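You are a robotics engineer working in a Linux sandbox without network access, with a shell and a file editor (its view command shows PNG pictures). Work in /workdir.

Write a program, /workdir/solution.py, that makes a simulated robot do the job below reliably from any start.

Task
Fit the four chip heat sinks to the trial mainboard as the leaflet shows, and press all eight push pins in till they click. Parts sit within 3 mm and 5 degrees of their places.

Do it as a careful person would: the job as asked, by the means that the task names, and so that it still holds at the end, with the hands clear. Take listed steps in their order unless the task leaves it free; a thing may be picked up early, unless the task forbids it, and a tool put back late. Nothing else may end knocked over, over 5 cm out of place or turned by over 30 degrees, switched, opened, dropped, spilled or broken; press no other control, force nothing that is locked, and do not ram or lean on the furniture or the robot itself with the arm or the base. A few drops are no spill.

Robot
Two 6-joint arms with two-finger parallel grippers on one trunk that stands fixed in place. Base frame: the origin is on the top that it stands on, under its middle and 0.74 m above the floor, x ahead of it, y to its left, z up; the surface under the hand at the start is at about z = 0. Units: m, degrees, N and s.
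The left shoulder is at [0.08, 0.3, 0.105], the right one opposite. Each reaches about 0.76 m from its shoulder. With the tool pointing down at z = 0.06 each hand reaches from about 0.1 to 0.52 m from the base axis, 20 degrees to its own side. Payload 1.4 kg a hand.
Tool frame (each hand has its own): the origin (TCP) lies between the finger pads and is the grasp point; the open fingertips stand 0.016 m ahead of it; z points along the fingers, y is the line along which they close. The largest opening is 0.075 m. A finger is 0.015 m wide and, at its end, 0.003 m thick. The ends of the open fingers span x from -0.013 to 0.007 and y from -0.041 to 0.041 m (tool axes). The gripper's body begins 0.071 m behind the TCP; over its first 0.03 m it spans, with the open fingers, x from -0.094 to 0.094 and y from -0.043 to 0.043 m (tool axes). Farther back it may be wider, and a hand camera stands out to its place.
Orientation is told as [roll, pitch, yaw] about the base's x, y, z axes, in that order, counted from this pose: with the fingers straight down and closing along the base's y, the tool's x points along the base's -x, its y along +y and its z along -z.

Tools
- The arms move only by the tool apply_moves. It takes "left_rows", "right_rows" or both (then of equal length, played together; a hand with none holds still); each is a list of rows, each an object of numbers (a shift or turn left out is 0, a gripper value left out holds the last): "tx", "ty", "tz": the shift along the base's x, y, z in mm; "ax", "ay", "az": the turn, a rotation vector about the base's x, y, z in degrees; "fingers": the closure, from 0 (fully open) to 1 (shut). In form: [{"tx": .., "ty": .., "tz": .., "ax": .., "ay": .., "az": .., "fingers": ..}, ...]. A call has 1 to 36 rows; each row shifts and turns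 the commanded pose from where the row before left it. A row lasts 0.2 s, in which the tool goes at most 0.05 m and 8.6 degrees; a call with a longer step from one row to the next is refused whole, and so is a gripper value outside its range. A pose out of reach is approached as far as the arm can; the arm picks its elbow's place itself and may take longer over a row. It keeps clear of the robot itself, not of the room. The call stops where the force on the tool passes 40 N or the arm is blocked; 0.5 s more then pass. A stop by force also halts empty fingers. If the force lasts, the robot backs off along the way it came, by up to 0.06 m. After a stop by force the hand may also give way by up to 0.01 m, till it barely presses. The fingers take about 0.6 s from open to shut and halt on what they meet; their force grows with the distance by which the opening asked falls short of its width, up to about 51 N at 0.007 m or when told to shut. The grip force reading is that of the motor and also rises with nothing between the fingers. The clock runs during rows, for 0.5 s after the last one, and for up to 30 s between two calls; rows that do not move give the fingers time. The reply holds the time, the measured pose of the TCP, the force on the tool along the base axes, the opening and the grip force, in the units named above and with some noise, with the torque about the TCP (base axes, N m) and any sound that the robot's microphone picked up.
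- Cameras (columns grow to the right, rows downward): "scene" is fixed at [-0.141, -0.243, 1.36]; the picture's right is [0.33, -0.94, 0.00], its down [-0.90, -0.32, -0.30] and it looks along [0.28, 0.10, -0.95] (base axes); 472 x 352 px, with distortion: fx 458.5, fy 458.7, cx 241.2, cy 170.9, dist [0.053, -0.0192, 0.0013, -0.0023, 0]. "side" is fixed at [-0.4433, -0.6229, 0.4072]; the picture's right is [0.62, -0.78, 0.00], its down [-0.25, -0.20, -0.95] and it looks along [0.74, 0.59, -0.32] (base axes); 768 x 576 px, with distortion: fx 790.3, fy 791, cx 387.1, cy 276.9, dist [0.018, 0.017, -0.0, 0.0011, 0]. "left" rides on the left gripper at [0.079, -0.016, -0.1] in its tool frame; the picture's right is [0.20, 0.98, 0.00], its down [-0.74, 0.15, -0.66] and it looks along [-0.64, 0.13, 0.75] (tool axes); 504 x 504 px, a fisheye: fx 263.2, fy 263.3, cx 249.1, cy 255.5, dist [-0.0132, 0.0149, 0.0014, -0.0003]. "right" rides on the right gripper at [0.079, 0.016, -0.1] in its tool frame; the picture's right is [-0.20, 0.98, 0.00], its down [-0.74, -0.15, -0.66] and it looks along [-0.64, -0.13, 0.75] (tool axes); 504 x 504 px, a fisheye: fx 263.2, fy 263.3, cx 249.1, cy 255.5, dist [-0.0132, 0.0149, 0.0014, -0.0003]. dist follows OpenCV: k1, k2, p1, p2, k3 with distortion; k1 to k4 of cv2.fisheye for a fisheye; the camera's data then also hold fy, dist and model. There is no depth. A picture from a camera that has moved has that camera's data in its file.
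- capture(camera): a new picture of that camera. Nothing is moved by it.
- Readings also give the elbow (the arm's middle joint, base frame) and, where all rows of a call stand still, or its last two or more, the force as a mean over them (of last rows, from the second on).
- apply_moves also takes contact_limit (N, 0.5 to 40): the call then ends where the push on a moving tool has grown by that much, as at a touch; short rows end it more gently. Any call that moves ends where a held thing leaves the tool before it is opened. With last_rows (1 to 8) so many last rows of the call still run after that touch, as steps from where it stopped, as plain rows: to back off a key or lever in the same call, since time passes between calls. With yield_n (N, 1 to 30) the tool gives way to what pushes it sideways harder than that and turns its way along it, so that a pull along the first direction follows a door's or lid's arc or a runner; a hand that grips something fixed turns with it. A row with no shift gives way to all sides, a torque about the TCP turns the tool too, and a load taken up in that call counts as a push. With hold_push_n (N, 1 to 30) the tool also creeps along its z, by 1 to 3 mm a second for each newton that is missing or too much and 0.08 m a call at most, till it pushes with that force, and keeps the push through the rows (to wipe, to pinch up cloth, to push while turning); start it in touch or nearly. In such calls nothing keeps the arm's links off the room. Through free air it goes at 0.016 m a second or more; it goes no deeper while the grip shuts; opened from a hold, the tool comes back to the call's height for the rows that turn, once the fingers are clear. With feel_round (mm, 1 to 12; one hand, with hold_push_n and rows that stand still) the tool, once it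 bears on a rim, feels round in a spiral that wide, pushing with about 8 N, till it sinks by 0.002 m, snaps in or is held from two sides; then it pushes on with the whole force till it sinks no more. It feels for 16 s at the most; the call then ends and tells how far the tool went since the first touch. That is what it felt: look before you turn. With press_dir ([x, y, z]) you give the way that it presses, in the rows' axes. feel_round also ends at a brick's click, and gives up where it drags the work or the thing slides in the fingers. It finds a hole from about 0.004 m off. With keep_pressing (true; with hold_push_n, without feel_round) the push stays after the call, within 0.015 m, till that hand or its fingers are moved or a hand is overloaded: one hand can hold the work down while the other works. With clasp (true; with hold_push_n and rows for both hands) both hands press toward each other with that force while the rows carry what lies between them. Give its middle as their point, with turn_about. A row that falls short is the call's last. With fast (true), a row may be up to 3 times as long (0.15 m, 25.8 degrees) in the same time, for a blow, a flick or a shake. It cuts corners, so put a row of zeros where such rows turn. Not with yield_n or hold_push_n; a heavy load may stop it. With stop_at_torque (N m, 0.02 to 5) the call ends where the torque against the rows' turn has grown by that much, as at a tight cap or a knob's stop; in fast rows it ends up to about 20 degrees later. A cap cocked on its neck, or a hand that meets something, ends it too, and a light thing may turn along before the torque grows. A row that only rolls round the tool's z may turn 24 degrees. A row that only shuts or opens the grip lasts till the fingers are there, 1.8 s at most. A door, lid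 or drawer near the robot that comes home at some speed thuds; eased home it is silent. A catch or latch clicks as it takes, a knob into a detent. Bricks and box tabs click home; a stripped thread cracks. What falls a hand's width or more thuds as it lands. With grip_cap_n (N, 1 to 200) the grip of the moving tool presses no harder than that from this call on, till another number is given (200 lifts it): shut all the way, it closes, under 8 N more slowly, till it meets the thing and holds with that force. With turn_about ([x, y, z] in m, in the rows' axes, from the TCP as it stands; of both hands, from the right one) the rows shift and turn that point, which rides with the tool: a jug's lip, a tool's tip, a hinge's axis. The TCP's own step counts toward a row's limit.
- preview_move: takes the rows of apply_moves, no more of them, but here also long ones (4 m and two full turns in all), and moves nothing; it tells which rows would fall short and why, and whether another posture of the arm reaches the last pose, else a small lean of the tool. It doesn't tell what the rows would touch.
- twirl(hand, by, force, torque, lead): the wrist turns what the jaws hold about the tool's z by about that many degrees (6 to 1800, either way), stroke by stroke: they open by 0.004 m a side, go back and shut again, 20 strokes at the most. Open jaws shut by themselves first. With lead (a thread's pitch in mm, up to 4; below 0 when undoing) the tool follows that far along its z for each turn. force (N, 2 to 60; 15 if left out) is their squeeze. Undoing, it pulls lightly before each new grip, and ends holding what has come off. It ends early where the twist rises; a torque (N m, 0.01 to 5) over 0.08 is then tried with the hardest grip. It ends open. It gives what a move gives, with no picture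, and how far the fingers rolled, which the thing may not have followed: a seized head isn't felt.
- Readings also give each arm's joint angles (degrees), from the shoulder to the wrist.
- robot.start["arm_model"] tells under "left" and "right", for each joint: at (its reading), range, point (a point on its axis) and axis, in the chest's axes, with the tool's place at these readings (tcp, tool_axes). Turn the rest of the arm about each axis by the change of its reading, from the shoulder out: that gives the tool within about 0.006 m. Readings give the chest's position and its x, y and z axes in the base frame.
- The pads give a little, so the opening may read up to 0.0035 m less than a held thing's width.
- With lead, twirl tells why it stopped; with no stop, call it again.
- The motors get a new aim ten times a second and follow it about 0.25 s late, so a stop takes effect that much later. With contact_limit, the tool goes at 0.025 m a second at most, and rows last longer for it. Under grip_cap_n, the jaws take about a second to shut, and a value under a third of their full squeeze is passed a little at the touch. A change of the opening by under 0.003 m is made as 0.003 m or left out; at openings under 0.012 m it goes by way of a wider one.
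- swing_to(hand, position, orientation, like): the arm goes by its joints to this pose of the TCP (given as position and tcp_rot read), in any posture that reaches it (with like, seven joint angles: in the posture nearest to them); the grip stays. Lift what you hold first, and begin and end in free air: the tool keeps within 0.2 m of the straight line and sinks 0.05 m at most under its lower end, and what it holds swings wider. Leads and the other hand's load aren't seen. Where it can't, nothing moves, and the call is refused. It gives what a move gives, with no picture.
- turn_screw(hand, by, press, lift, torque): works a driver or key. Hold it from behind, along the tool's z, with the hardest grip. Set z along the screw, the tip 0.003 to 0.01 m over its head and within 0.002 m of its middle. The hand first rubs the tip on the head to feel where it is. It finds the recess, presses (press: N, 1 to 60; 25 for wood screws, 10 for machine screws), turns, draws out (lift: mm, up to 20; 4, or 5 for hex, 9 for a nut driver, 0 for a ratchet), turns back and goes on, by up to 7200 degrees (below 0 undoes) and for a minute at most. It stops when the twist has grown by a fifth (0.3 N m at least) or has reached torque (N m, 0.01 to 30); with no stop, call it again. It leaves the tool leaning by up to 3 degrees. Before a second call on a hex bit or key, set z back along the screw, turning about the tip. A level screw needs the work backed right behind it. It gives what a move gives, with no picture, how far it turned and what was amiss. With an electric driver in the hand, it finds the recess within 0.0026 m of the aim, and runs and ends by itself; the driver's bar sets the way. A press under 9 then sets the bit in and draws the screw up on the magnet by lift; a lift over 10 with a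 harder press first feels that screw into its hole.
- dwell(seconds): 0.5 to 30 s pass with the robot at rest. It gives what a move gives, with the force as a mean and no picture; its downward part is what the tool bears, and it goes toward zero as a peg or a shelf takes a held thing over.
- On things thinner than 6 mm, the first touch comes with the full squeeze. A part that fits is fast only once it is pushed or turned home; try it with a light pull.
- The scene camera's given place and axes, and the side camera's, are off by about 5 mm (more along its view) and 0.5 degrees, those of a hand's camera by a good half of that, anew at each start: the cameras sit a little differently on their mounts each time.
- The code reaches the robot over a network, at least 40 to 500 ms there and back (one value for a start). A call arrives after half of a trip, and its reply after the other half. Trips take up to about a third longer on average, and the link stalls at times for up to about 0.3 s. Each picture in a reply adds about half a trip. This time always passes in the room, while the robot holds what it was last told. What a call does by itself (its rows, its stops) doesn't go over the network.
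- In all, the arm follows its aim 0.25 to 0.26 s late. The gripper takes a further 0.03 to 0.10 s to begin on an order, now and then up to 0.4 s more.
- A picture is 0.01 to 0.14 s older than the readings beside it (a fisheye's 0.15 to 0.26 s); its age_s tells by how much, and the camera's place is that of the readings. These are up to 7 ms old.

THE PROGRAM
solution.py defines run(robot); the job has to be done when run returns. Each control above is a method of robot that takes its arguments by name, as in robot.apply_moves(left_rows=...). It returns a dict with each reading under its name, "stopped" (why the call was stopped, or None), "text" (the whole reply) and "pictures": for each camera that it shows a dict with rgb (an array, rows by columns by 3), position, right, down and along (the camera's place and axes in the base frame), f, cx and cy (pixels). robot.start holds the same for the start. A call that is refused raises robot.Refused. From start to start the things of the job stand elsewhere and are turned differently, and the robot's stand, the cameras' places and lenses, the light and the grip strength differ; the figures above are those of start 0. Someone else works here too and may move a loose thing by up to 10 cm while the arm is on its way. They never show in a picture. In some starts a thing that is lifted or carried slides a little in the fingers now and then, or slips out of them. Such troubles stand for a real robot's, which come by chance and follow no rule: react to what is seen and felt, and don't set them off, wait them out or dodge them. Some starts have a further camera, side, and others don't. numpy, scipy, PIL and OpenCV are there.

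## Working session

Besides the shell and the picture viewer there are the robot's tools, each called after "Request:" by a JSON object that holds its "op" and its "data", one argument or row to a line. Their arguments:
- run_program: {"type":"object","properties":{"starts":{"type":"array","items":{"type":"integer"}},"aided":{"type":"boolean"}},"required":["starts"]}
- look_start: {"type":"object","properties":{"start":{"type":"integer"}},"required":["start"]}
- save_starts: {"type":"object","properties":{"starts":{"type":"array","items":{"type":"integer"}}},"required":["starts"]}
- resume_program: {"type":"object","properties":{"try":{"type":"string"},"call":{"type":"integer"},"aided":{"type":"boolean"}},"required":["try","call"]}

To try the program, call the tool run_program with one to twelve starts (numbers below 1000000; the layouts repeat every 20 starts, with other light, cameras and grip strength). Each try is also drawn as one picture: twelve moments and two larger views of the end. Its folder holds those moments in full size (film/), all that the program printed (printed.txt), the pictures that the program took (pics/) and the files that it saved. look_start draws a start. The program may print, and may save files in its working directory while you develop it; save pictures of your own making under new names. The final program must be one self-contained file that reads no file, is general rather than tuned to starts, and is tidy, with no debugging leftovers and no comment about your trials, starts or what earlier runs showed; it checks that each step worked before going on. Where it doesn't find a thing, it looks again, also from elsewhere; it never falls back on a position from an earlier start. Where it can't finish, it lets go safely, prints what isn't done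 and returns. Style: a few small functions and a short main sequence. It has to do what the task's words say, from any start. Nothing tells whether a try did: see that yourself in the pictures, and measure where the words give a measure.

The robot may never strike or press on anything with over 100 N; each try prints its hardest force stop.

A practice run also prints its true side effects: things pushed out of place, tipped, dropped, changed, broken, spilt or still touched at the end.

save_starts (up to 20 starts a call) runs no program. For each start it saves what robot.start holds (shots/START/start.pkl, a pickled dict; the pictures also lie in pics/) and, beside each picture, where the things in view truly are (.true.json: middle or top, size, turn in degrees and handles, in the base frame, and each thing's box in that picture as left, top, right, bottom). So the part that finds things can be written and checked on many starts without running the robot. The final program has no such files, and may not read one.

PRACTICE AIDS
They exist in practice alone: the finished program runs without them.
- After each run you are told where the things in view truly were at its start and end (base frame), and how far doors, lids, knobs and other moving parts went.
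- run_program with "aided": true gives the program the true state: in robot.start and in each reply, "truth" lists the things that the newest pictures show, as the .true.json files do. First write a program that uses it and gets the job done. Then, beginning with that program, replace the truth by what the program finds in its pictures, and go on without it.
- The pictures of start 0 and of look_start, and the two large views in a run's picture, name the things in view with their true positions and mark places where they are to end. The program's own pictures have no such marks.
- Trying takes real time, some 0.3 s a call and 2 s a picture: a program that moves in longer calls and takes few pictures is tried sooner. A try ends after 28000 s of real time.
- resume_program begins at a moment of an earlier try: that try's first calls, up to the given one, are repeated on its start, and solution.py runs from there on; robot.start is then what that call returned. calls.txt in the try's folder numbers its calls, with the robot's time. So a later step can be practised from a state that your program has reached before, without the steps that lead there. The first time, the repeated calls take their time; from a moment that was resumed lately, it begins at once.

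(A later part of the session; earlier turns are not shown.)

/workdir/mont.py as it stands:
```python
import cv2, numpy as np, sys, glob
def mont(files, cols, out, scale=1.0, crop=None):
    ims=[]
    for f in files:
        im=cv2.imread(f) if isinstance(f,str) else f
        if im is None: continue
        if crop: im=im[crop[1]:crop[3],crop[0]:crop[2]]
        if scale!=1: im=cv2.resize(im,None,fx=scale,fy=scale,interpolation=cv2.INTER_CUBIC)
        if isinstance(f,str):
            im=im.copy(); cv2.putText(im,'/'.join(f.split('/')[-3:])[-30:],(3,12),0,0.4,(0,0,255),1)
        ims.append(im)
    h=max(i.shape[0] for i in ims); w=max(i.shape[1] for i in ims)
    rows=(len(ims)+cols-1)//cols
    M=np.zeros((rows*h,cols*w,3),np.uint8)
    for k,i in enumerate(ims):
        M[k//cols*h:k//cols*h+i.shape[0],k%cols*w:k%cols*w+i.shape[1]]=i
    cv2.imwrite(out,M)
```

View /workdir/tmp/a.png

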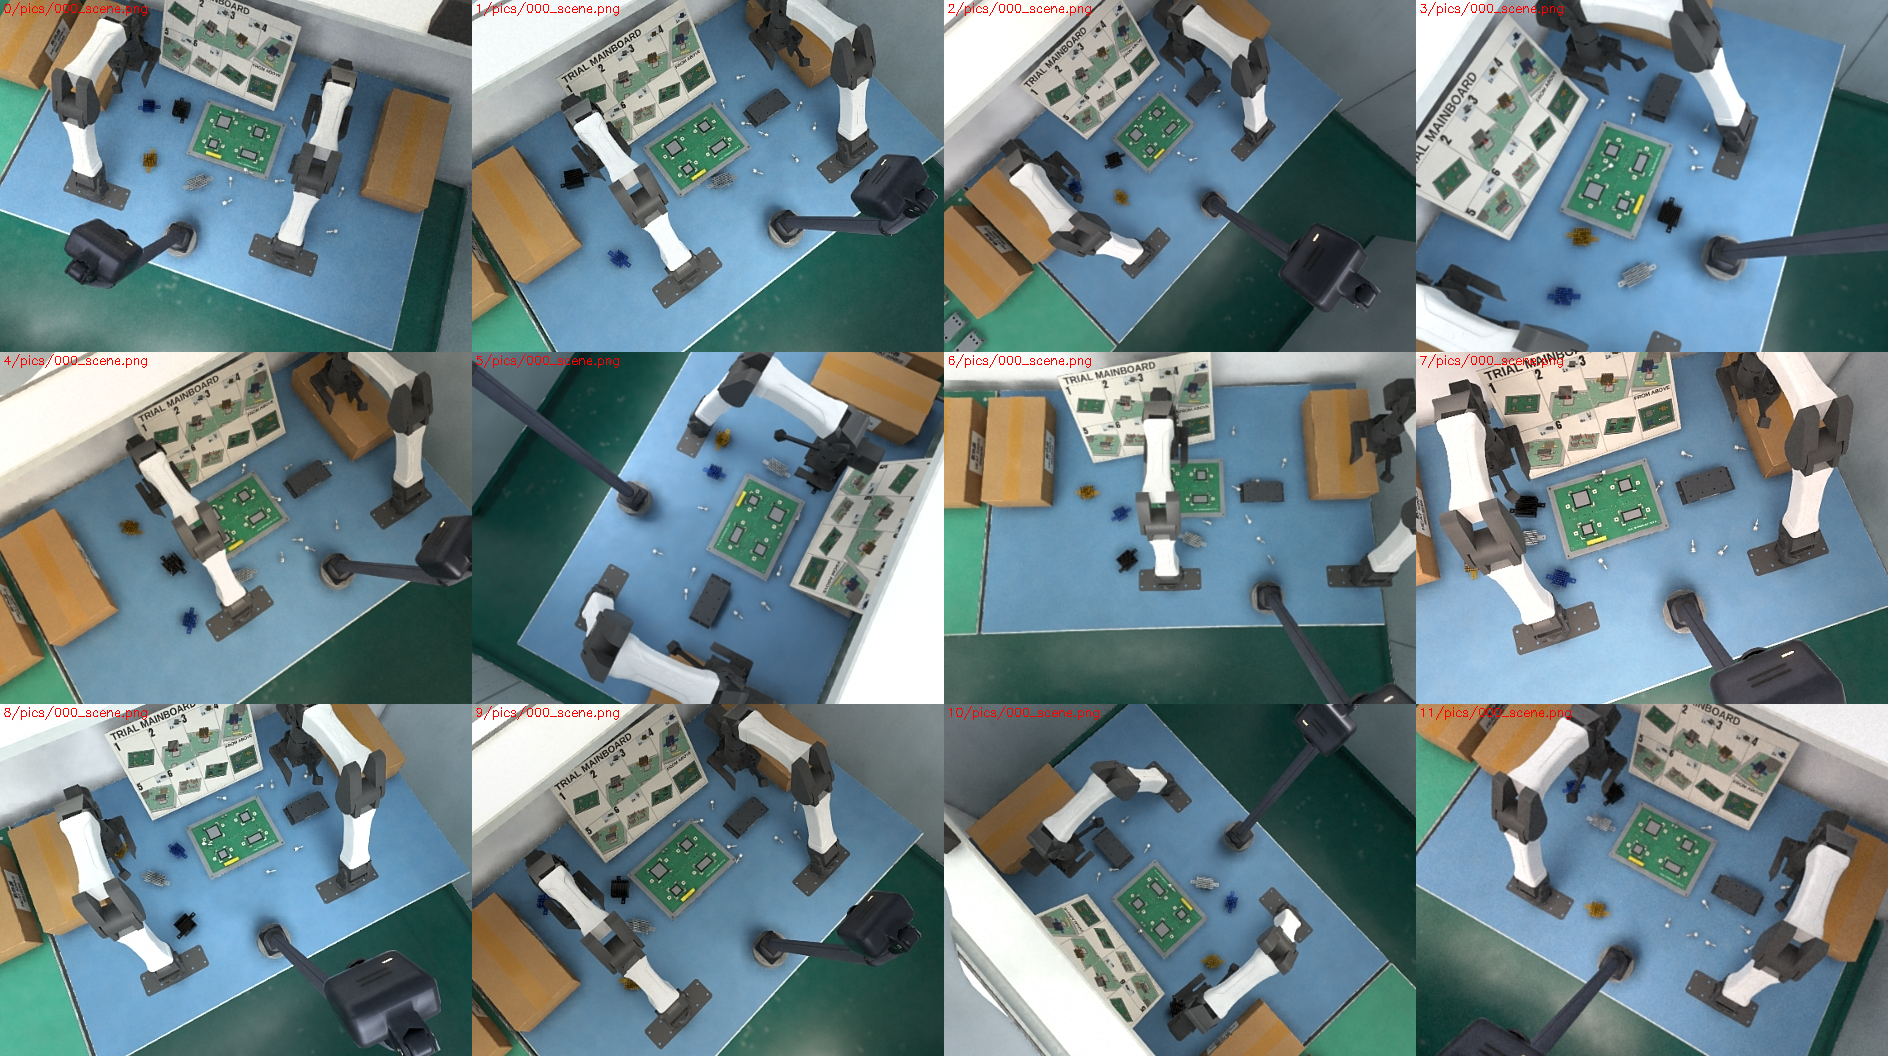

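View /workdir/tmp/c.png

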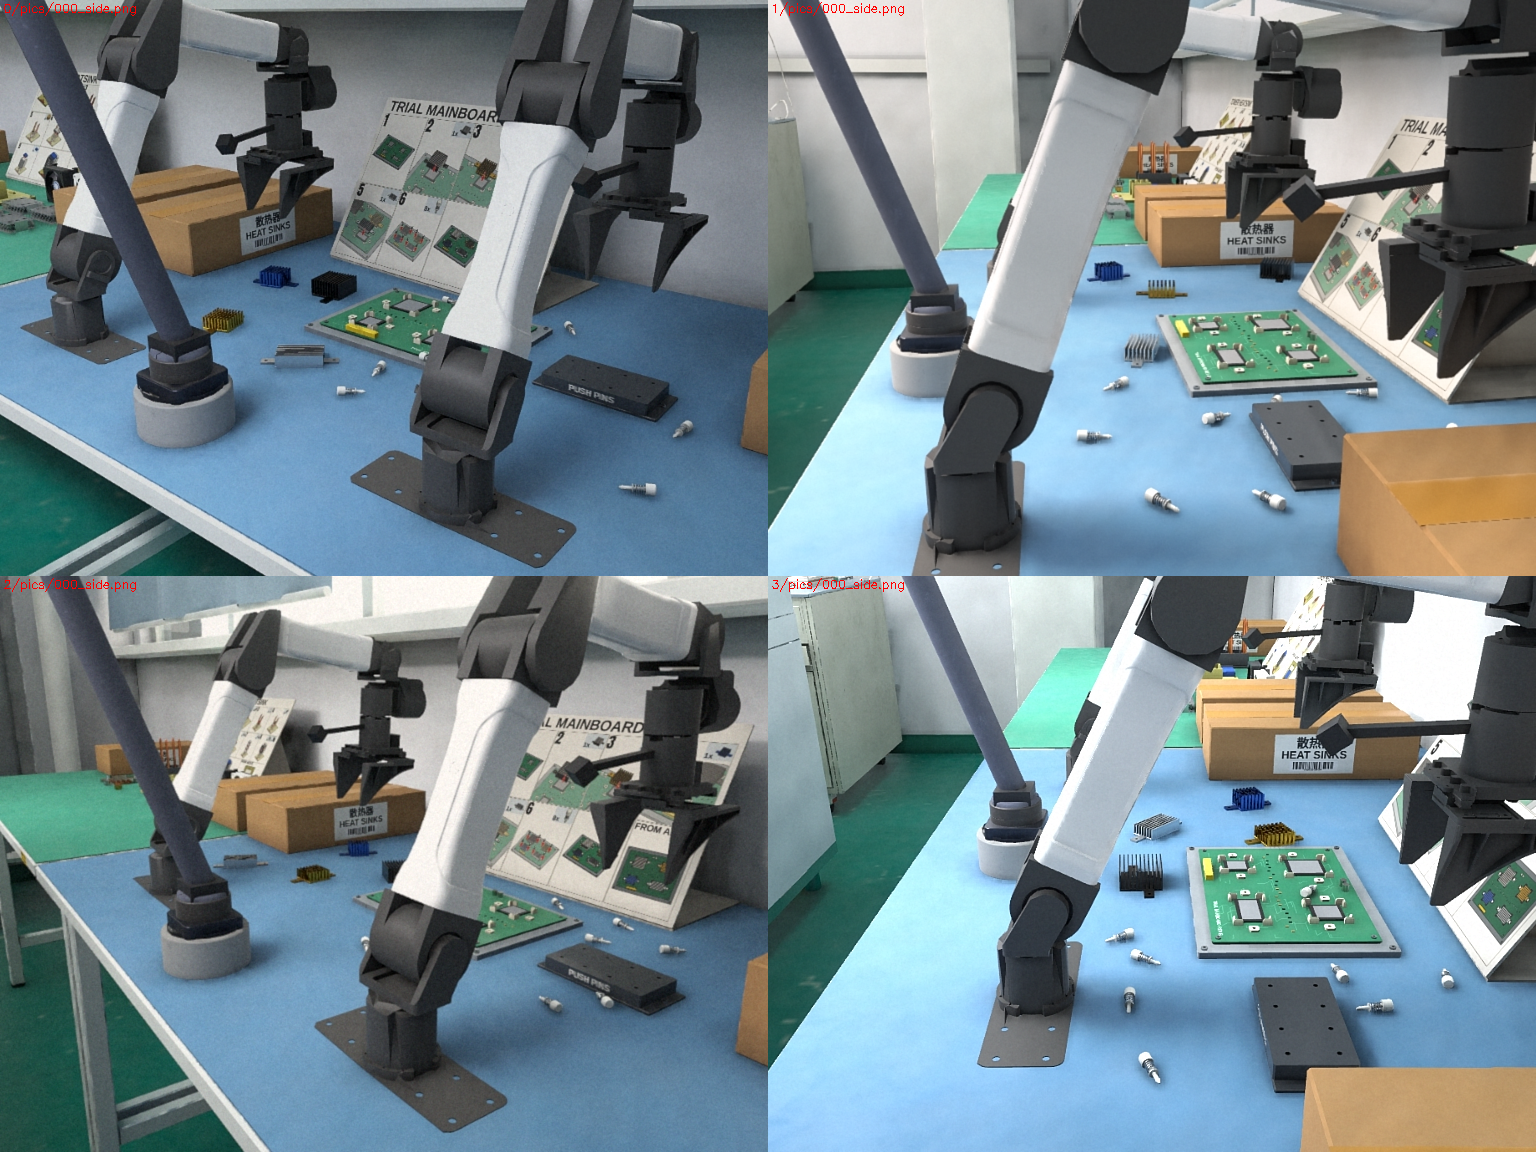

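```bash
cd /workdir; python3 - <<'E'
import json,glob,pickle,numpy as np
import matplotlib
E
python3 - <<'E'
import json,glob,pickle,numpy as np
for i in range(20):
    T={}
    for f in glob.glob(f'/workdir/shots/{i}/pics/*.true.json'):
        for t in json.load(open(f))['things']:
            T[(t['name'],tuple(t['centre']))]=t
    s=pickle.load(open(f'/workdir/shots/{i}/start.pkl','rb'))
    print('==',i,list(s['pictures']),s['left_position'],s['right_position'], s['pictures']['scene']['rgb'].shape, s['pictures']['scene']['f'], s['pictures']['left']['rgb'].shape,s['pictures']['left']['f'])
    print('  sinks',[(t['centre'][:2],t['size'][0],t['yaw']) for t in T.values() if 'sink' in t['name']])
    print('  pins',[(t['centre']) for t in T.values() if 'pin' in t['name']])
    print('  other',[(t['name'][:7],t['centre'][:2],t['yaw']) for t in T.values() if 'pin' not in t['name'] and 'sink' not in t['name']])
E
```

```text
== 0 ['scene', 'right', 'left', 'side'] [0.3963, 0.2959, 0.1185] [0.3982, -0.2958, 0.1239] (352, 472, 3) 458.5 (504, 504, 3) 263.2
  sinks [([0.396, 0.153], 0.088, 8.0), ([0.203, 0.183], 0.078, -162.0), ([0.372, 0.257], 0.074, -73.0), ([0.184, 0.016], 0.096, 129.0)]
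  pins [[0.3, -0.411, 0.004], [0.268, -0.121, 0.011], [0.173, -0.417, 0.004], [0.219, -0.079, 0.004], [0.452, -0.029, 0.011], [0.479, -0.202, 0.004], [0.272, -0.221, 0.004], [0.157, -0.091, 0.004]]
  other [('carton', [0.48, 0.475], 0.0), ('carton', [0.48, -0.555], 0.0), ('trial m', [0.607, 0.068], -95.0), ('carton', [0.48, 0.705], 0.0)]
== 1 ['scene', 'right', 'left', 'side'] [0.397, 0.2953, 0.1257] [0.3952, -0.2957, 0.1288] (352, 472, 3) 478.2 (504, 504, 3) 263.2
  sinks [([0.493, 0.402], 0.088, 66.0), ([0.287, 0.311], 0.078, -8.0), ([0.215, 0.424], 0.074, 17.0), ([0.226, 0.054], 0.096, -105.0)]
  pins [[0.275, -0.144, 0.004], [0.201, -0.29, 0.004], [0.281, -0.295, 0.004], [0.478, -0.213, 0.004], [0.334, -0.124, 0.004], [0.185, -0.051, 0.004], [0.156, -0.169, 0.004], [0.434, -0.106, 0.004]]
  other [('carton', [0.48, -0.455], 0.0), ('trial m', [0.596, 0.077], -87.0), ('carton', [0.48, 0.575], 0.0)]
== 2 ['scene', 'right', 'left', 'side'] [0.398, 0.2955, 0.1208] [0.396, -0.2961, 0.1248] (352, 472, 3) 276.5 (504, 504, 3) 263.2
  sinks [([0.389, 0.137], 0.088, 66.0), ([0.271, 0.219], 0.078, 3.0), ([0.422, 0.31], 0.074, 154.0), ([0.206, 0.365], 0.096, -26.0)]
  pins [[0.491, -0.116, 0.004], [0.243, -0.311, 0.004], [0.174, -0.078, 0.004], [0.497, -0.222, 0.004], [0.473, -0.308, 0.004], [0.425, -0.235, 0.004], [0.296, -0.337, 0.004]]
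  other [('carton', [0.48, 0.475], 0.0), ('carton', [0.48, -0.555], 0.0), ('trial m', [0.627, -0.054], -88.0), ('carton', [0.48, 0.705], 0.0)]
== 3 ['scene', 'right', 'left', 'side'] [0.3977, 0.2959, 0.1211] [0.3976, -0.2953, 0.124] (352, 472, 3) 411.8 (504, 504, 3) 263.2
  sinks [([0.152, -0.056], 0.088, 92.0), ([0.329, 0.072], 0.078, 19.0), ([0.31, 0.209], 0.074, -163.0), ([0.172, 0.107], 0.096, 49.0)]
  pins [[0.145, -0.315, 0.004], [0.341, -0.267, 0.004], [0.439, -0.276, 0.004], [0.343, -0.11, 0.015], [0.359, -0.325, 0.004], [0.132, -0.198, 0.004], [0.165, -0.409, 0.004], [0.16, -0.242, 0.004]]
  other [('carton', [0.43, 0.425], 0.0), ('trial m', [0.576, -0.072], -92.0), ('carton', [0.43, -0.605], 0.0), ('carton', [0.43, 0.655], 0.0)]
== 4 ['scene', 'right', 'left', 'side'] [0.3986, 0.2959, 0.1125] [0.3971, -0.2956, 0.1243] (352, 472, 3) 478.2 (504, 504, 3) 263.2
  sinks [([0.288, 0.386], 0.088, 11.0), ([0.459, 0.434], 0.078, 40.0), ([0.121, 0.43], 0.074, 137.0), ([0.145, 0.236], 0.096, -101.0)]
  pins [[0.299, -0.193, 0.005], [0.359, -0.085, 0.004], [0.118, -0.095, 0.004], [0.292, 0.012, 0.01], [0.432, 0.038, 0.004], [0.129, 0.103, 0.004], [0.099, 0.019, 0.004], [0.145, 0.033, 0.004]]
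  other [('carton', [0.43, -0.355], 0.0), ('trial m', [0.563, 0.06], -91.0), ('carton', [0.43, 0.675], 0.0), ('carton', [0.557, -0.45], -90.0)]
== 5 ['scene', 'right', 'left', 'side'] [0.3936, 0.296, 0.1218] [0.3975, -0.2951, 0.1243] (352, 472, 3) 348.1 (504, 504, 3) 263.2
  sinks [([0.463, 0.314], 0.088, -93.0), ([0.143, 0.298], 0.078, -86.0), ([0.171, 0.19], 0.074, 5.0), ([0.336, 0.291], 0.096, 175.0)]
  pins [[0.192, 0.072, 0.004], [0.257, -0.114, 0.004], [0.491, -0.099, 0.004], [0.431, -0.159, 0.004], [0.46, 0.185, 0.011], [0.269, -0.178, 0.004], [0.138, -0.109, 0.004], [0.482, 0.012, 0.004]]
  other [('carton', [0.48, -0.405], 0.0), ('trial m', [0.625, 0.194], -91.0), ('carton', [0.48, 0.625], 0.0)]
== 6 ['scene', 'right', 'left', 'side'] [0.3967, 0.2957, 0.1208] [0.3969, -0.2955, 0.1243] (352, 472, 3) 335.8 (504, 504, 3) 263.2
  sinks [([0.123, 0.435], 0.088, 131.0), ([0.353, 0.571], 0.078, -85.0), ([0.277, 0.459], 0.074, 117.0), ([0.185, 0.226], 0.096, -111.0)]
  pins [[0.117, -0.025, 0.004], [0.179, 0.001, 0.004], [0.563, 0.073, 0.004], [0.244, 0.176, 0.004], [0.439, -0.09, 0.004], [0.357, 0.075, 0.005], [0.252, 0.04, 0.004], [0.381, 0.013, 0.004]]
  other [('carton', [0.48, -0.255], 0.0), ('trial m', [0.587, 0.364], -80.0), ('carton', [0.607, -0.35], -90.0)]
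== 7 ['scene', 'right', 'left', 'side'] [0.3974, 0.2951, 0.1231] [0.3968, -0.2956, 0.1243] (352, 472, 3) 431.6 (504, 504, 3) 263.2
  sinks [([0.372, 0.296], 0.088, 70.0), ([0.273, 0.45], 0.078, 172.0), ([0.17, 0.261], 0.074, 58.0), ([0.292, 0.318], 0.096, 79.0)]
  pins [[0.403, 0.094, 0.011], [0.171, 0.152, 0.004], [0.149, -0.248, 0.004], [0.324, -0.044, 0.007], [0.361, -0.285, 0.004], [0.147, -0.076, 0.004], [0.387, -0.143, 0.004], [0.114, -0.146, 0.004]]
  other [('carton', [0.43, -0.405], 0.0), ('trial m', [0.55, 0.062], -87.0), ('carton', [0.43, 0.625], 0.0)]
== 8 ['scene', 'right', 'left', 'side'] [0.3961, 0.2954, 0.121] [0.3976, -0.2953, 0.1241] (352, 472, 3) 338.5 (504, 504, 3) 263.2
  sinks [([0.165, 0.216], 0.088, 109.0), ([0.481, 0.31], 0.078, -52.0), ([0.397, 0.141], 0.074, -156.0), ([0.343, 0.242], 0.096, -135.0)]
  pins [[0.372, 0.044, 0.015], [0.474, -0.251, 0.004], [0.227, -0.219, 0.004], [0.174, -0.391, 0.004], [0.505, -0.072, 0.004], [0.484, -0.205, 0.004], [0.452, -0.374, 0.004]]
  other [('carton', [0.48, 0.475], 0.0), ('carton', [0.48, -0.555], 0.0), ('trial m', [0.631, -0.038], -89.0), ('carton', [0.48, 0.705], 0.0)]
== 9 ['scene', 'right', 'left', 'side'] [0.3981, 0.2957, 0.107] [0.396, -0.2955, 0.1245] (352, 472, 3) 478.2 (504, 504, 3) 263.2
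  sinks [([0.439, 0.178], 0.088, -44.0), ([0.212, 0.334], 0.078, 43.0), ([0.565, 0.359], 0.074, 135.0), ([0.317, 0.216], 0.096, 34.0)]
  pins [[0.481, -0.092, 0.004], [0.183, -0.328, 0.004], [0.259, -0.142, 0.004], [0.444, -0.214, 0.004], [0.213, -0.276, 0.004], [0.256, -0.397, 0.004], [0.302, -0.158, 0.004], [0.436, -0.142, 0.007]]
  other [('carton', [0.48, -0.505], 0.0), ('carton', [0.48, 0.525], 0.0), ('trial m', [0.62, -0.06], -93.0)]
== 10 ['scene', 'right', 'left', 'side'] [0.3969, 0.2953, 0.1257] [0.3986, -0.2954, 0.1242] (352, 472, 3) 420.5 (504, 504, 3) 263.2
  sinks [([0.529, 0.284], 0.088, 57.0), ([0.346, 0.247], 0.078, -36.0), ([0.167, 0.146], 0.074, -145.0), ([0.19, 0.039], 0.096, -50.0)]
  pins [[0.33, -0.383, 0.004], [0.255, -0.182, 0.004], [0.467, 0.011, 0.008], [0.469, -0.344, 0.004], [0.242, -0.308, 0.004], [0.283, -0.023, 0.015], [0.442, -0.219, 0.004], [0.386, -0.203, 0.004]]
  other [('carton', [0.48, -0.505], 0.0), ('carton', [0.48, 0.525], 0.0), ('trial m', [0.615, 0.003], -93.0)]
== 11 ['scene', 'right', 'left', 'side'] [0.3922, 0.2958, 0.1216] [0.396, -0.2959, 0.1243] (352, 472, 3) 370.9 (504, 504, 3) 263.2
  sinks [([0.439, 0.273], 0.088, 158.0), ([0.101, 0.129], 0.078, -74.0), ([0.396, 0.391], 0.074, 131.0), ([0.336, 0.256], 0.096, -86.0)]
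  pins [[0.175, -0.207, 0.004], [0.261, -0.275, 0.004], [0.269, -0.143, 0.004], [0.432, -0.327, 0.004], [0.172, -0.148, 0.004], [0.172, -0.071, 0.004], [0.482, -0.034, 0.004], [0.216, -0.308, 0.004]]
  other [('carton', [0.48, -0.455], 0.0), ('carton', [0.48, 0.575], 0.0), ('trial m', [0.628, 0.06], -89.0)]
== 12 ['scene', 'right', 'left', 'side'] [0.3976, 0.2957, 0.1205] [0.3965, -0.2956, 0.1246] (352, 472, 3) 478.2 (504, 504, 3) 263.2
  sinks [([0.369, -0.029], 0.088, -32.0), ([0.498, 0.097], 0.078, -177.0), ([0.171, -0.182], 0.074, 166.0), ([0.176, -0.041], 0.096, 152.0)]
  pins [[0.251, -0.421, 0.004], [0.216, -0.373, 0.004], [0.419, -0.392, 0.007], [0.494, -0.383, 0.004], [0.264, -0.477, 0.004], [0.291, -0.625, 0.004], [0.503, -0.236, 0.004], [0.31, -0.418, 0.004]]
  other [('carton', [0.48, 0.275], 0.0), ('trial m', [0.624, -0.24], -90.0), ('carton', [0.48, 0.505], 0.0), ('slide-o', [0.468, 0.72], -90.0)]
== 13 ['scene', 'right', 'left', 'side'] [0.3979, 0.2952, 0.1204] [0.397, -0.2959, 0.1242] (352, 472, 3) 478.2 (504, 504, 3) 263.2
  sinks [([0.417, 0.309], 0.088, 179.0), ([0.45, 0.132], 0.078, -140.0), ([0.206, 0.178], 0.074, -155.0), ([0.326, 0.128], 0.096, -135.0)]
  pins [[0.119, -0.132, 0.004], [0.467, -0.402, 0.004], [0.227, -0.263, 0.004], [0.247, -0.207, 0.004], [0.139, -0.052, 0.004], [0.406, -0.257, 0.004], [0.257, -0.122, 0.01], [0.39, -0.182, 0.011]]
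  other [('carton', [0.48, 0.475], 0.0), ('carton', [0.48, -0.555], 0.0), ('trial m', [0.611, -0.042], -90.0), ('carton', [0.48, 0.705], 0.0)]
== 14 ['scene', 'right', 'left', 'side'] [0.398, 0.2954, 0.1213] [0.3973, -0.2959, 0.1242] (352, 472, 3) 378.5 (504, 504, 3) 263.2
  sinks [([0.384, 0.174], 0.088, 74.0), ([0.17, 0.077], 0.078, -55.0), ([0.402, 0.301], 0.074, -137.0), ([0.23, 0.262], 0.096, 12.0)]
  pins [[0.49, -0.299, 0.004], [0.226, -0.152, 0.004], [0.388, -0.192, 0.008], [0.41, -0.25, 0.004], [0.275, -0.318, 0.004], [0.428, -0.353, 0.004], [0.265, -0.224, 0.004], [0.257, -0.087, 0.01]]
  other [('carton', [0.48, 0.475], 0.0), ('carton', [0.48, -0.555], 0.0), ('trial m', [0.599, -0.039], -94.0), ('carton', [0.48, 0.705], 0.0)]
== 15 ['scene', 'right', 'left', 'side'] [0.3968, 0.2959, 0.1264] [0.3967, -0.2957, 0.1243] (352, 472, 3) 478.2 (504, 504, 3) 263.2
  sinks [([0.495, 0.302], 0.088, -29.0), ([0.185, 0.324], 0.078, 25.0), ([0.207, 0.188], 0.074, -8.0), ([0.343, 0.145], 0.096, -78.0)]
  pins [[0.27, 0.041, 0.012], [0.421, -0.352, 0.004], [0.458, -0.248, 0.004], [0.331, -0.459, 0.004], [0.495, 0.028, 0.004], [0.474, -0.078, 0.004], [0.171, -0.167, 0.004], [0.266, -0.323, 0.004]]
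  other [('carton', [0.48, 0.475], 0.0), ('carton', [0.48, -0.555], 0.0), ('trial m', [0.624, -0.04], -90.0), ('carton', [0.48, 0.705], 0.0)]
== 16 ['scene', 'right', 'left', 'side'] [0.3972, 0.2955, 0.1127] [0.3968, -0.295, 0.1244] (352, 472, 3) 478.2 (504, 504, 3) 263.2
  sinks [([0.181, 0.208], 0.088, -127.0), ([0.325, 0.382], 0.078, -138.0), ([0.368, 0.54], 0.074, 171.0), ([0.205, 0.426], 0.096, -3.0)]
  pins [[0.197, -0.232, 0.004], [0.264, -0.193, 0.004], [0.213, -0.044, 0.004], [0.516, -0.082, 0.004], [0.228, 0.239, 0.004], [0.21, 0.011, 0.004], [0.442, -0.092, 0.004], [0.344, 0.005, 0.004]]
  other [('carton', [0.48, -0.355], 0.0), ('trial m', [0.625, 0.176], -91.0), ('carton', [0.48, 0.675], 0.0)]
== 17 ['scene', 'right', 'left', 'side'] [0.3977, 0.2952, 0.1212] [0.3963, -0.2959, 0.1244] (352, 472, 3) 478.2 (504, 504, 3) 263.2
  sinks [([0.124, 0.049], 0.088, 100.0), ([0.4, 0.175], 0.078, 167.0), ([0.194, 0.194], 0.074, -48.0), ([0.341, 0.312], 0.096, 121.0)]
  pins [[0.361, -0.176, 0.004], [0.448, -0.068, 0.004], [0.358, -0.307, 0.004], [0.313, -0.03, 0.015], [0.415, -0.176, 0.004], [0.051, -0.147, 0.004], [0.356, -0.027, 0.018], [0.175, -0.174, 0.004]]
  other [('carton', [0.43, -0.505], 0.0), ('carton', [0.43, 0.525], 0.0), ('trial m', [0.578, 0.003], -90.0)]
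== 18 ['scene', 'right', 'left', 'side'] [0.3963, 0.2956, 0.1133] [0.3984, -0.2952, 0.1252] (352, 472, 3) 381.3 (504, 504, 3) 263.2
  sinks [([0.43, 0.225], 0.088, -19.0), ([0.359, 0.373], 0.078, 109.0), ([0.274, 0.392], 0.074, -90.0), ([0.251, 0.227], 0.096, 135.0)]
  pins [[0.416, -0.204, 0.004], [0.481, 0.071, 0.004], [0.501, 0.016, 0.004], [0.479, -0.012, 0.004], [0.268, 0.09, 0.011], [0.203, -0.109, 0.004], [0.429, -0.272, 0.004], [0.351, -0.299, 0.004]]
  other [('carton', [0.48, -0.455], 0.0), ('carton', [0.48, 0.575], 0.0), ('trial m', [0.624, 0.06], -90.0)]
== 19 ['scene', 'right', 'left', 'side'] [0.3959, 0.2954, 0.1207] [0.396, -0.2958, 0.1245] (352, 472, 3) 392.6 (504, 504, 3) 263.2
  sinks [([0.399, 0.158], 0.088, -64.0), ([0.346, 0.283], 0.078, -132.0), ([0.151, 0.088], 0.074, -22.0), ([0.248, 0.183], 0.096, 12.0)]
  pins [[0.476, -0.222, 0.004], [0.396, 0.377, 0.004], [0.435, -0.323, 0.004], [0.157, -0.213, 0.004], [0.218, -0.209, 0.004], [0.308, -0.417, 0.004], [0.306, -0.175, 0.011], [0.432, -0.232, 0.004]]
  other [('carton', [0.48, 0.475], 0.0), ('carton', [0.48, -0.555], 0.0), ('trial m', [0.624, -0.04], -90.0), ('carton', [0.48, 0.705], 0.0)]Traceback (most recent call last):
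  File "<stdin>", line 2, in <module>
ModuleNotFoundError: No module named 'matplotlib'
```

Request:
{"op": "look_start", "data": {
  "start": 3
}}

```text
clock: 0.0
left_position: [0.3977, 0.2959, 0.1211]
left_tcp_rot: [-0.3, 0.2, 0.0]
left_force: [-0.8, -0.2, -0.9]
left_ft_torque: [-0.03, 0.02, -0.04]
left_finger_gap: 0.0749
left_grasp_force: 0.1
left_joint angles: [0.5, 24.8, 0.0, 75.2, 80.2, 89.7, 0.5]
left_elbow: [0.191, 0.2991, 0.3451]
right_position: [0.3976, -0.2953, 0.124]
right_tcp_rot: [0.5, 0.9, -0.2]
right_force: [0.5, -0.3, -1.0]
right_ft_torque: [0.0, -0.02, -0.01]
right_finger_gap: 0.0749
right_grasp_force: 0.0
right_joint angles: [0.5, 25.5, 0.0, 73.6, 81.7, 89.5, 0.6]
right_elbow: [0.1941, -0.2991, 0.343]
chest position: [-0.0, -0.0001, 0.1049]
chest axes: [[1.0, 0.0, 0.0], [0.0, 1.0, 0.0], [0.0, 0.0, 1.0]]
pictures: runs/002_start3/pics/000_scene.png, runs/002_start3/pics/000_right.png, runs/002_start3/pics/000_left.png, runs/002_start3/pics/000_side.png
```

```bash
cd /workdir; cat > solution.py <<'E'
import numpy as np, pickle, time, os
from scipy.spatial.transform import Rotation as Rot
R0=np.diag([-1.,1,-1])
def pose(r,h):
    return np.array(r[h+'_position']), Rot.from_euler('xyz',r[h+'_tcp_rot'],degrees=True).as_matrix()@R0
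def run(robot):
    print(os.getcwd(), os.listdir('.'))
    print([a for a in dir(robot) if not a.startswith('_')])
    st={'r':robot.start}
    log=[]
    def go(h,p,rpy,f=None):
        p0,Ra=pose(st['r'],h)
        Rb=Rot.from_euler('xyz',rpy,degrees=True).as_matrix()@R0
        d=(np.array(p)-p0)*1000; w=Rot.from_matrix(Rb@Ra.T).as_rotvec(degrees=True)
        n=int(max(np.linalg.norm(d)/30,np.linalg.norm(w)/7))+1
        row=dict(zip(['tx','ty','tz','ax','ay','az'],map(float,np.r_[d,w]/n)))
        if f is not None: row['fingers']=f
        t=time.time()
        r=robot.apply_moves(**{h+'_rows':[row]*n})
        st['r']=r
        print('goal',p,rpy,'took',time.time()-t); print(r['text']); print(list(r['pictures']), list(r))
        return r
    def cap(c):
        t=time.time()
        r=robot.capture(camera=c); print('cap',time.time()-t, list(r), r['text'][-300:]); log.append(r)
    go('left',[0.38,0.15,0.22],[0,-45,0])
    cap('left')
    go('left',[0.47,0.17,0.2],[0,-45,0])
    cap('left')
    go('left',[0.45,0.07,0.13],[0,-35,0])
    cap('left')
    go('left',[0.45,-0.04,0.13],[0,-35,-20])
    cap('left')
    go('left',[0.38,0.0,0.12],[0,0,0])
    cap('left')
    go('left',[0.40,0.02,0.07],[0,10,0])
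    cap('left')
    go('left',[0.40,0.02,0.07],[0,0,0],1.0)
    cap('left')
    print(robot.start['truth'])
    pickle.dump(log,open('log.pkl','wb'))
E
```

```text
(no output)
```

Request:
{"op": "run_program", "data": {
  "starts": [0],
  "aided": true
}}

```text
start 0: the program ran to its end; ended at 13 s after 14 calls; force stops 0; side effects: none; picture: runs/003_start0/film.png
truly, at the start (base frame, m): chip heat sink middle [0.396, 0.153, 0.013], turned 8.0 degrees; chip heat sink middle [0.203, 0.183, 0.009], turned -162.0 degrees; chip heat sink middle [0.372, 0.257, 0.012], turned -73.0 degrees; chip heat sink middle [0.184, 0.016, 0.008], turned 129.0 degrees; push pin middle [0.3, -0.411, 0.004], turned 80.0 degrees; push pin middle [0.268, -0.121, 0.011], turned -170.0 degrees; push pin middle [0.173, -0.417, 0.004], turned 114.0 degrees; push pin middle [0.219, -0.079, 0.004], turned -164.0 degrees; push pin middle [0.452, -0.029, 0.011], turned -84.0 degrees; push pin middle [0.479, -0.202, 0.004], turned -40.0 degrees; push pin middle [0.272, -0.221, 0.004], turned -63.0 degrees; push pin middle [0.157, -0.091, 0.004], turned -47.0 degrees; carton middle [0.48, 0.475, 0.045], turned 0.0 degrees; carton middle [0.48, -0.555, 0.045], turned 0.0 degrees; trial mainboard leaflet middle [0.607, 0.068, 0.133], turned -95.0 degrees; carton middle [0.48, 0.705, 0.045], turned 0.0 degrees
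truly, at the end (base frame, m): chip heat sink middle [0.396, 0.153, 0.013], turned 8.0 degrees; chip heat sink middle [0.203, 0.183, 0.009], turned -162.0 degrees; chip heat sink middle [0.372, 0.257, 0.012], turned -73.0 degrees; chip heat sink middle [0.184, 0.016, 0.008], turned 129.0 degrees; push pin middle [0.3, -0.411, 0.004], turned 80.0 degrees; push pin middle [0.268, -0.121, 0.011], turned -170.0 degrees; push pin middle [0.173, -0.417, 0.004], turned 114.0 degrees; push pin middle [0.219, -0.079, 0.004], turned -164.0 degrees; push pin middle [0.452, -0.029, 0.011], turned -84.0 degrees; push pin middle [0.479, -0.202, 0.004], turned -40.0 degrees; push pin middle [0.272, -0.221, 0.004], turned -63.0 degrees; push pin middle [0.157, -0.091, 0.004], turned -47.0 degrees; trial mainboard leaflet middle [0.607, 0.068, 0.133], turned -95.0 degrees; carton middle [0.48, -0.555, 0.045], turned 0.0 degrees
ap', 'right_grasp_force', 'right_joint angles', 'right_elbow', "left joints allow a turn about the tool's z of", 'chest position', 'chest axes', 'truth', 'pictures']
cap 0.6427953243255615 ['stopped', 'text', 'taken', 'truth', 'pictures'] taken
[{'name': 'chip heat sink', 'centre': [0.396, 0.153, 0.013], 'size': [0.088, 0.05, 0.026], 'yaw': 8.0, 'tilt': 0, 'foot_top_z': [0.0, 0.026]}, {'name': 'chip heat sink', 'centre': [0.203, 0.183, 0.009], 'size': [0.078, 0.04, 0.018], 'yaw': -162.0, 'tilt': 0, 'foot_top_z': [0.0, 0.018]}, {'name': 'chip heat sink', 'centre': [0.372, 0.257, 0.012], 'size': [0.074, 0.036, 0.024], 'yaw': -73.0, 'tilt': 0, 'foot_top_z': [0.0, 0.024]}, {'name': 'chip heat sink', 'centre': [0.184, 0.016, 0.008], 'size': [0.096, 0.034, 0.016], 'yaw': 129.0, 'tilt': 0, 'foot_top_z': [0.0, 0.016]}, {'name': 'push pin', 'centre': [0.3, -0.411, 0.004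], 'size': [0.01, 0.01, 0.032], 'yaw': 80.0, 'tilt': 85, 'foot_top_z': [-0.003, 0.012]}, {'name': 'push pin', 'centre': [0.268, -0.121, 0.011], 'size': [0.01, 0.01, 0.032], 'yaw': -170.0, 'tilt': 85, 'foot_top_z': [0.004, 0.019]}, {'name': 'push pin', 'centre': [0.173, -0.417, 0.004], 'size': [0.01, 0.01, 0.032], 'yaw': 114.0, 'tilt': 85, 'foot_top_z': [-0.002, 0.011]}, {'name': 'push pin', 'centre': [0.219, -0.079, 0.004], 'size': [0.01, 0.01, 0.032], 'yaw': -164.0, 'tilt': 85, 'foot_top_z': [-0.002, 0.011]}, {'name': 'push pin', 'centre': [0.452, -0.029, 0.011], 'size': [0.01, 0.01, 0.032], 'yaw': -84.0, 'tilt': 85, 'foot_top_z': [0.005, 0.018]}, {'name': 'push pin', 'centre': [0.479, -0.202, 0.004], 'size': [0.01, 0.01, 0.032], 'yaw': -40.0, 'tilt': 85, 'foot_top_z': [-0.004, 0.013]}, {'name': 'push pin', 'centre': [0.272, -0.221, 0.004], 'size': [0.01, 0.01, 0.032], 'yaw': -63.0, 'tilt': 85, 'foot_top_z': [-0.002, 0.011]}, {'name': 'push pin', 'centre': [0.157, -0.091, 0.004], 'size': [0.01, 0.01, 0.032], 'yaw': -47.0, 'tilt': 85, 'foot_top_z': [-0.002, 0.011]}, {'name': 'carton', 'centre': [0.48, 0.475, 0.045], 'size': [0.34, 0.18, 0.09], 'yaw': 0.0, 'tilt': 0, 'foot_top_z': [0.0, 0.09]}, {'name': 'carton', 'centre': [0.48, -0.555, 0.045], 'size': [0.34, 0.18, 0.09], 'yaw': 0.0, 'tilt': 0, 'foot_top_z': [0.0, 0.09]}, {'name': 'trial mainboard leaflet', 'centre': [0.607, 0.068, 0.133], 'size': [0.42, 0.193, 0.265], 'yaw': -95.0, 'tilt': 0, 'foot_top_z': [0.0, 0.265]}, {'name': 'carton', 'centre': [0.48, 0.705, 0.045], 'size': [0.34, 0.18, 0.09], 'yaw': 0.0, 'tilt': 0, 'foot_top_z': [0.0, 0.09]}]
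```

```bash
cd /workdir; ls -R runs/003_start0; cat runs/003_start0/calls.txt | cut -c1-200; cut -c1-250 runs/003_start0/printed.txt | grep -v -e '^right' -e chest | head -120
```

```text
runs/003_start0:
calls.txt
film
film.png
log.pkl
pics
printed.txt
solution.py

runs/003_start0/film:
00_0s.png
01_0s.png
02_6s.png
03_6s.png
04_6s.png
05_6s.png
06_11s.png
07_11s.png
08_11s.png
09_11s.png
10_13s.png
11_13s.png

runs/003_start0/pics:
000_left.json
000_left.png
000_right.json
000_right.png
000_scene.json
000_scene.png
000_side.json
000_side.png
002_left.json
002_left.png
004_left.json
004_left.png
007_left.json
007_left.png
009_left.json
009_left.png
011_left.json
011_left.png
014_left.json
014_left.png
016_left.json
016_left.png
1 2.1 s apply_moves
2 2.3 s capture
3 3.9 s apply_moves
4 4.1 s capture
5 5.9 s apply_moves
6 6.0 s capture
7 7.8 s apply_moves
8 8.0 s capture
9 9.8 s apply_moves
10 10.0 s capture
11 11.0 s apply_moves
12 11.2 s capture
13 12.4 s apply_moves
14 12.6 s capture
/workdir/runs/003_start0 ['.link', 'solution.py', 'printed.txt', 'pics']
['Refused', 'start']
goal [0.38, 0.15, 0.22] [0, -45, 0] took 0.6474158763885498
clock: 2.1
left_position: [0.3798, 0.1498, 0.2184]
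left_tcp_rot: [0.5, -44.0, -0.6]
left_force: [0.2, 1.5, -0.6]
left_ft_torque: [0.04, 0.03, -0.06]
left_finger_gap: 0.075
left_grasp_force: 0.0
left_joint angles: [32.6, -6.9, 0.0, 97.2, 50.6, 112.1, 24.3]
left_elbow: [0.0499, 0.306, 0.367]
left joints allow a turn about the tool's z of: [150.0, -90.0]
[] ['stopped', 'text', 'clock', 'left_position', 'left_tcp_rot', 'left_force', 'left_ft_torque', 'left_finger_gap', 'left_grasp_force', 'left_joint angles', 'left_elbow', 'right_position', 'right_tcp_rot', 'right_force', 'right_ft_torque', 'right_fin
cap 0.9013869762420654 ['stopped', 'text', 'taken', 'truth', 'pictures'] taken
goal [0.47, 0.17, 0.2] [0, -45, 0] took 0.3958740234375
clock: 3.9
left_position: [0.4649, 0.1718, 0.1992]
left_tcp_rot: [-0.5, -45.4, 0.9]
left_force: [-3.1, 1.4, -2.3]
left_ft_torque: [0.02, 0.06, 0.05]
left_finger_gap: 0.075
left_grasp_force: 0.1
left_joint angles: [22.0, 4.7, 0.0, 91.5, 40.6, 105.6, 16.5]
left_elbow: [0.0979, 0.2839, 0.368]
left joints allow a turn about the tool's z of: [140.0, -100.0]
[] ['stopped', 'text', 'clock', 'left_position', 'left_tcp_rot', 'left_force', 'left_ft_torque', 'left_finger_gap', 'left_grasp_force', 'left_joint angles', 'left_elbow', 'right_position', 'right_tcp_rot', 'right_force', 'right_ft_torque', 'right_fin
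cap 0.6968913078308105 ['stopped', 'text', 'taken', 'truth', 'pictures'] taken
goal [0.45, 0.07, 0.13] [0, -35, 0] took 0.4702897071838379
clock: 5.9
left_position: [0.4542, 0.0709, 0.1333]
left_tcp_rot: [-0.4, -35.6, -0.2]
left_force: [-4.2, 4.5, -3.0]
left_ft_torque: [-0.08, -0.03, -0.1]
left_finger_gap: 0.075
left_grasp_force: 0.0
left_joint angles: [34.4, 20.7, 0.0, 81.9, 46.6, 108.7, 28.8]
left_elbow: [0.1529, 0.2359, 0.3521]
left joints allow a turn about the tool's z of: [150.0, -90.0]
[] ['stopped', 'text', 'clock', 'left_position', 'left_tcp_rot', 'left_force', 'left_ft_torque', 'left_finger_gap', 'left_grasp_force', 'left_joint angles', 'left_elbow', 'right_position', 'right_tcp_rot', 'right_force', 'right_ft_torque', 'right_fin
cap 0.8315176963806152 ['stopped', 'text', 'taken', 'truth', 'pictures'] taken
goal [0.45, -0.04, 0.13] [0, -35, -20] took 0.4633157253265381
clock: 7.8
left_position: [0.4528, -0.0392, 0.1334]
left_tcp_rot: [-0.1, -35.9, -19.1]
left_force: [-0.4, 0.6, 0.7]
left_ft_torque: [0.0, 0.01, 0.08]
left_finger_gap: 0.075
left_grasp_force: 0.1
left_joint angles: [43.7, 35.0, 0.0, 60.9, 50.7, 104.1, 20.3]
left_elbow: [0.1841, 0.1819, 0.3209]
left joints allow a turn about the tool's z of: [140.0, -100.0]
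[] ['stopped', 'text', 'clock', 'left_position', 'left_tcp_rot', 'left_force', 'left_ft_torque', 'left_finger_gap', 'left_grasp_force', 'left_joint angles', 'left_elbow', 'right_position', 'right_tcp_rot', 'right_force', 'right_ft_torque', 'right_fin
cap 0.7044298648834229 ['stopped', 'text', 'taken', 'truth', 'pictures'] taken
goal [0.38, 0.0, 0.12] [0, 0, 0] took 0.44930148124694824
clock: 9.8
left_position: [0.4005, -0.0144, 0.1223]
left_tcp_rot: [-1.4, -11.2, -6.9]
left_force: [-4.2, 2.9, -2.5]
left_ft_torque: [-0.02, -0.07, -0.02]
left_finger_gap: 0.075
left_grasp_force: 0.1
left_joint angles: [41.5, 49.9, 0.0, 32.5, 87.5, 95.2, 34.1]
left_elbow: [0.226, 0.1529, 0.275]
left hand out of reach, approached as far as the arm can: row 5 (row 5: joint 4 at its end (1 is at the shoulder); short by 0.012 m and 6.0 degrees)
left joints allow a turn about the tool's z of: [0.0, -80.0]
[] ['stopped', 'text', 'clock', 'left_position', 'left_tcp_rot', 'left_force', 'left_ft_torque', 'left_finger_gap', 'left_grasp_force', 'left_joint angles', 'left_elbow', 'left hand out of reach, approached as far as the arm can', 'right_position', '
cap 0.7252998352050781 ['stopped', 'text', 'taken', 'truth', 'pictures'] taken
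goal [0.4, 0.02, 0.07] [0, 10, 0] took 0.28537917137145996
clock: 11.0
left_position: [0.3991, -0.0088, 0.1148]
left_tcp_rot: [-1.5, -8.7, -6.2]
left_force: [-5.4, 4.6, -3.1]
left_ft_torque: [0.01, -0.1, -0.02]
left_finger_gap: 0.075
left_grasp_force: 0.1
left_joint angles: [40.6, 50.4, 0.0, 33.4, 88.1, 93.7, 34.1]
left_elbow: [0.23, 0.1541, 0.2731]
left hand out of reach, approached as far as the arm can: row 1 (row 1: joint 4 at its end (1 is at the shoulder); short by 0.006 m and 3.0 degrees)
left joints allow a turn about the tool's z of: [0.0, -80.0]
[] ['stopped', 'text', 'clock', 'left_position', 'left_tcp_rot', 'left_force', 'left_ft_torque', 'left_finger_gap', 'left_grasp_force', 'left_joint angles', 'left_elbow', 'left hand out of reach, approached as far as the arm can', 'right_position', '
cap 0.7843718528747559 ['stopped', 'text', 'taken', 'truth', 'pictures'] taken
goal [0.4, 0.02, 0.07] [0, 0, 0] took 0.34894585609436035
clock: 12.4
left_position: [0.4016, 0.0188, 0.0754]
left_tcp_rot: [-0.6, -0.6, 0.1]
left_force: [-3.6, 2.8, -0.6]
left_ft_torque: [0.01, -0.02, -0.04]
left_finger_gap: 0.0
left_grasp_force: 39.4
left_joint angles: [36.1, 51.1, 0.0, 42.3, 85.7, 89.8, 36.1]
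left_elbow: [0.242, 0.1671, 0.271]
left joints allow a turn about the tool's z of: [20.0, -80.0]
[] ['stopped', 'text', 'clock', 'left_position', 'left_tcp_rot', 'left_force', 'left_ft_torque', 'left_finger_gap', 'left_grasp_force', 'left_joint angles', 'left_elbow', 'right_position', 'right_tcp_rot', 'right_force', 'right_ft_torque', 'right_fin
cap 0.6427953243255615 ['stopped', 'text', 'taken', 'truth', 'pictures'] taken
[{'name': 'chip heat sink', 'centre': [0.396, 0.153, 0.013], 'size': [0.088, 0.05, 0.026], 'yaw': 8.0, 'tilt': 0, 'foot_top_z': [0.0, 0.026]}, {'name': 'chip heat sink', 'centre': [0.203, 0.183, 0.009], 'size': [0.078, 0.04, 0.018], 'yaw': -162.0, 't
```

```bash
cd /workdir; python3 -c "
from mont import *
import glob
f=sorted(glob.glob('runs/003_start0/pics/0*_left.png'))[1:]
mont(f[:4],2,'tmp/a.png',1.8)
mont(f[4:],2,'tmp/b.png',1.8)
"
```

```text
(no output)
```

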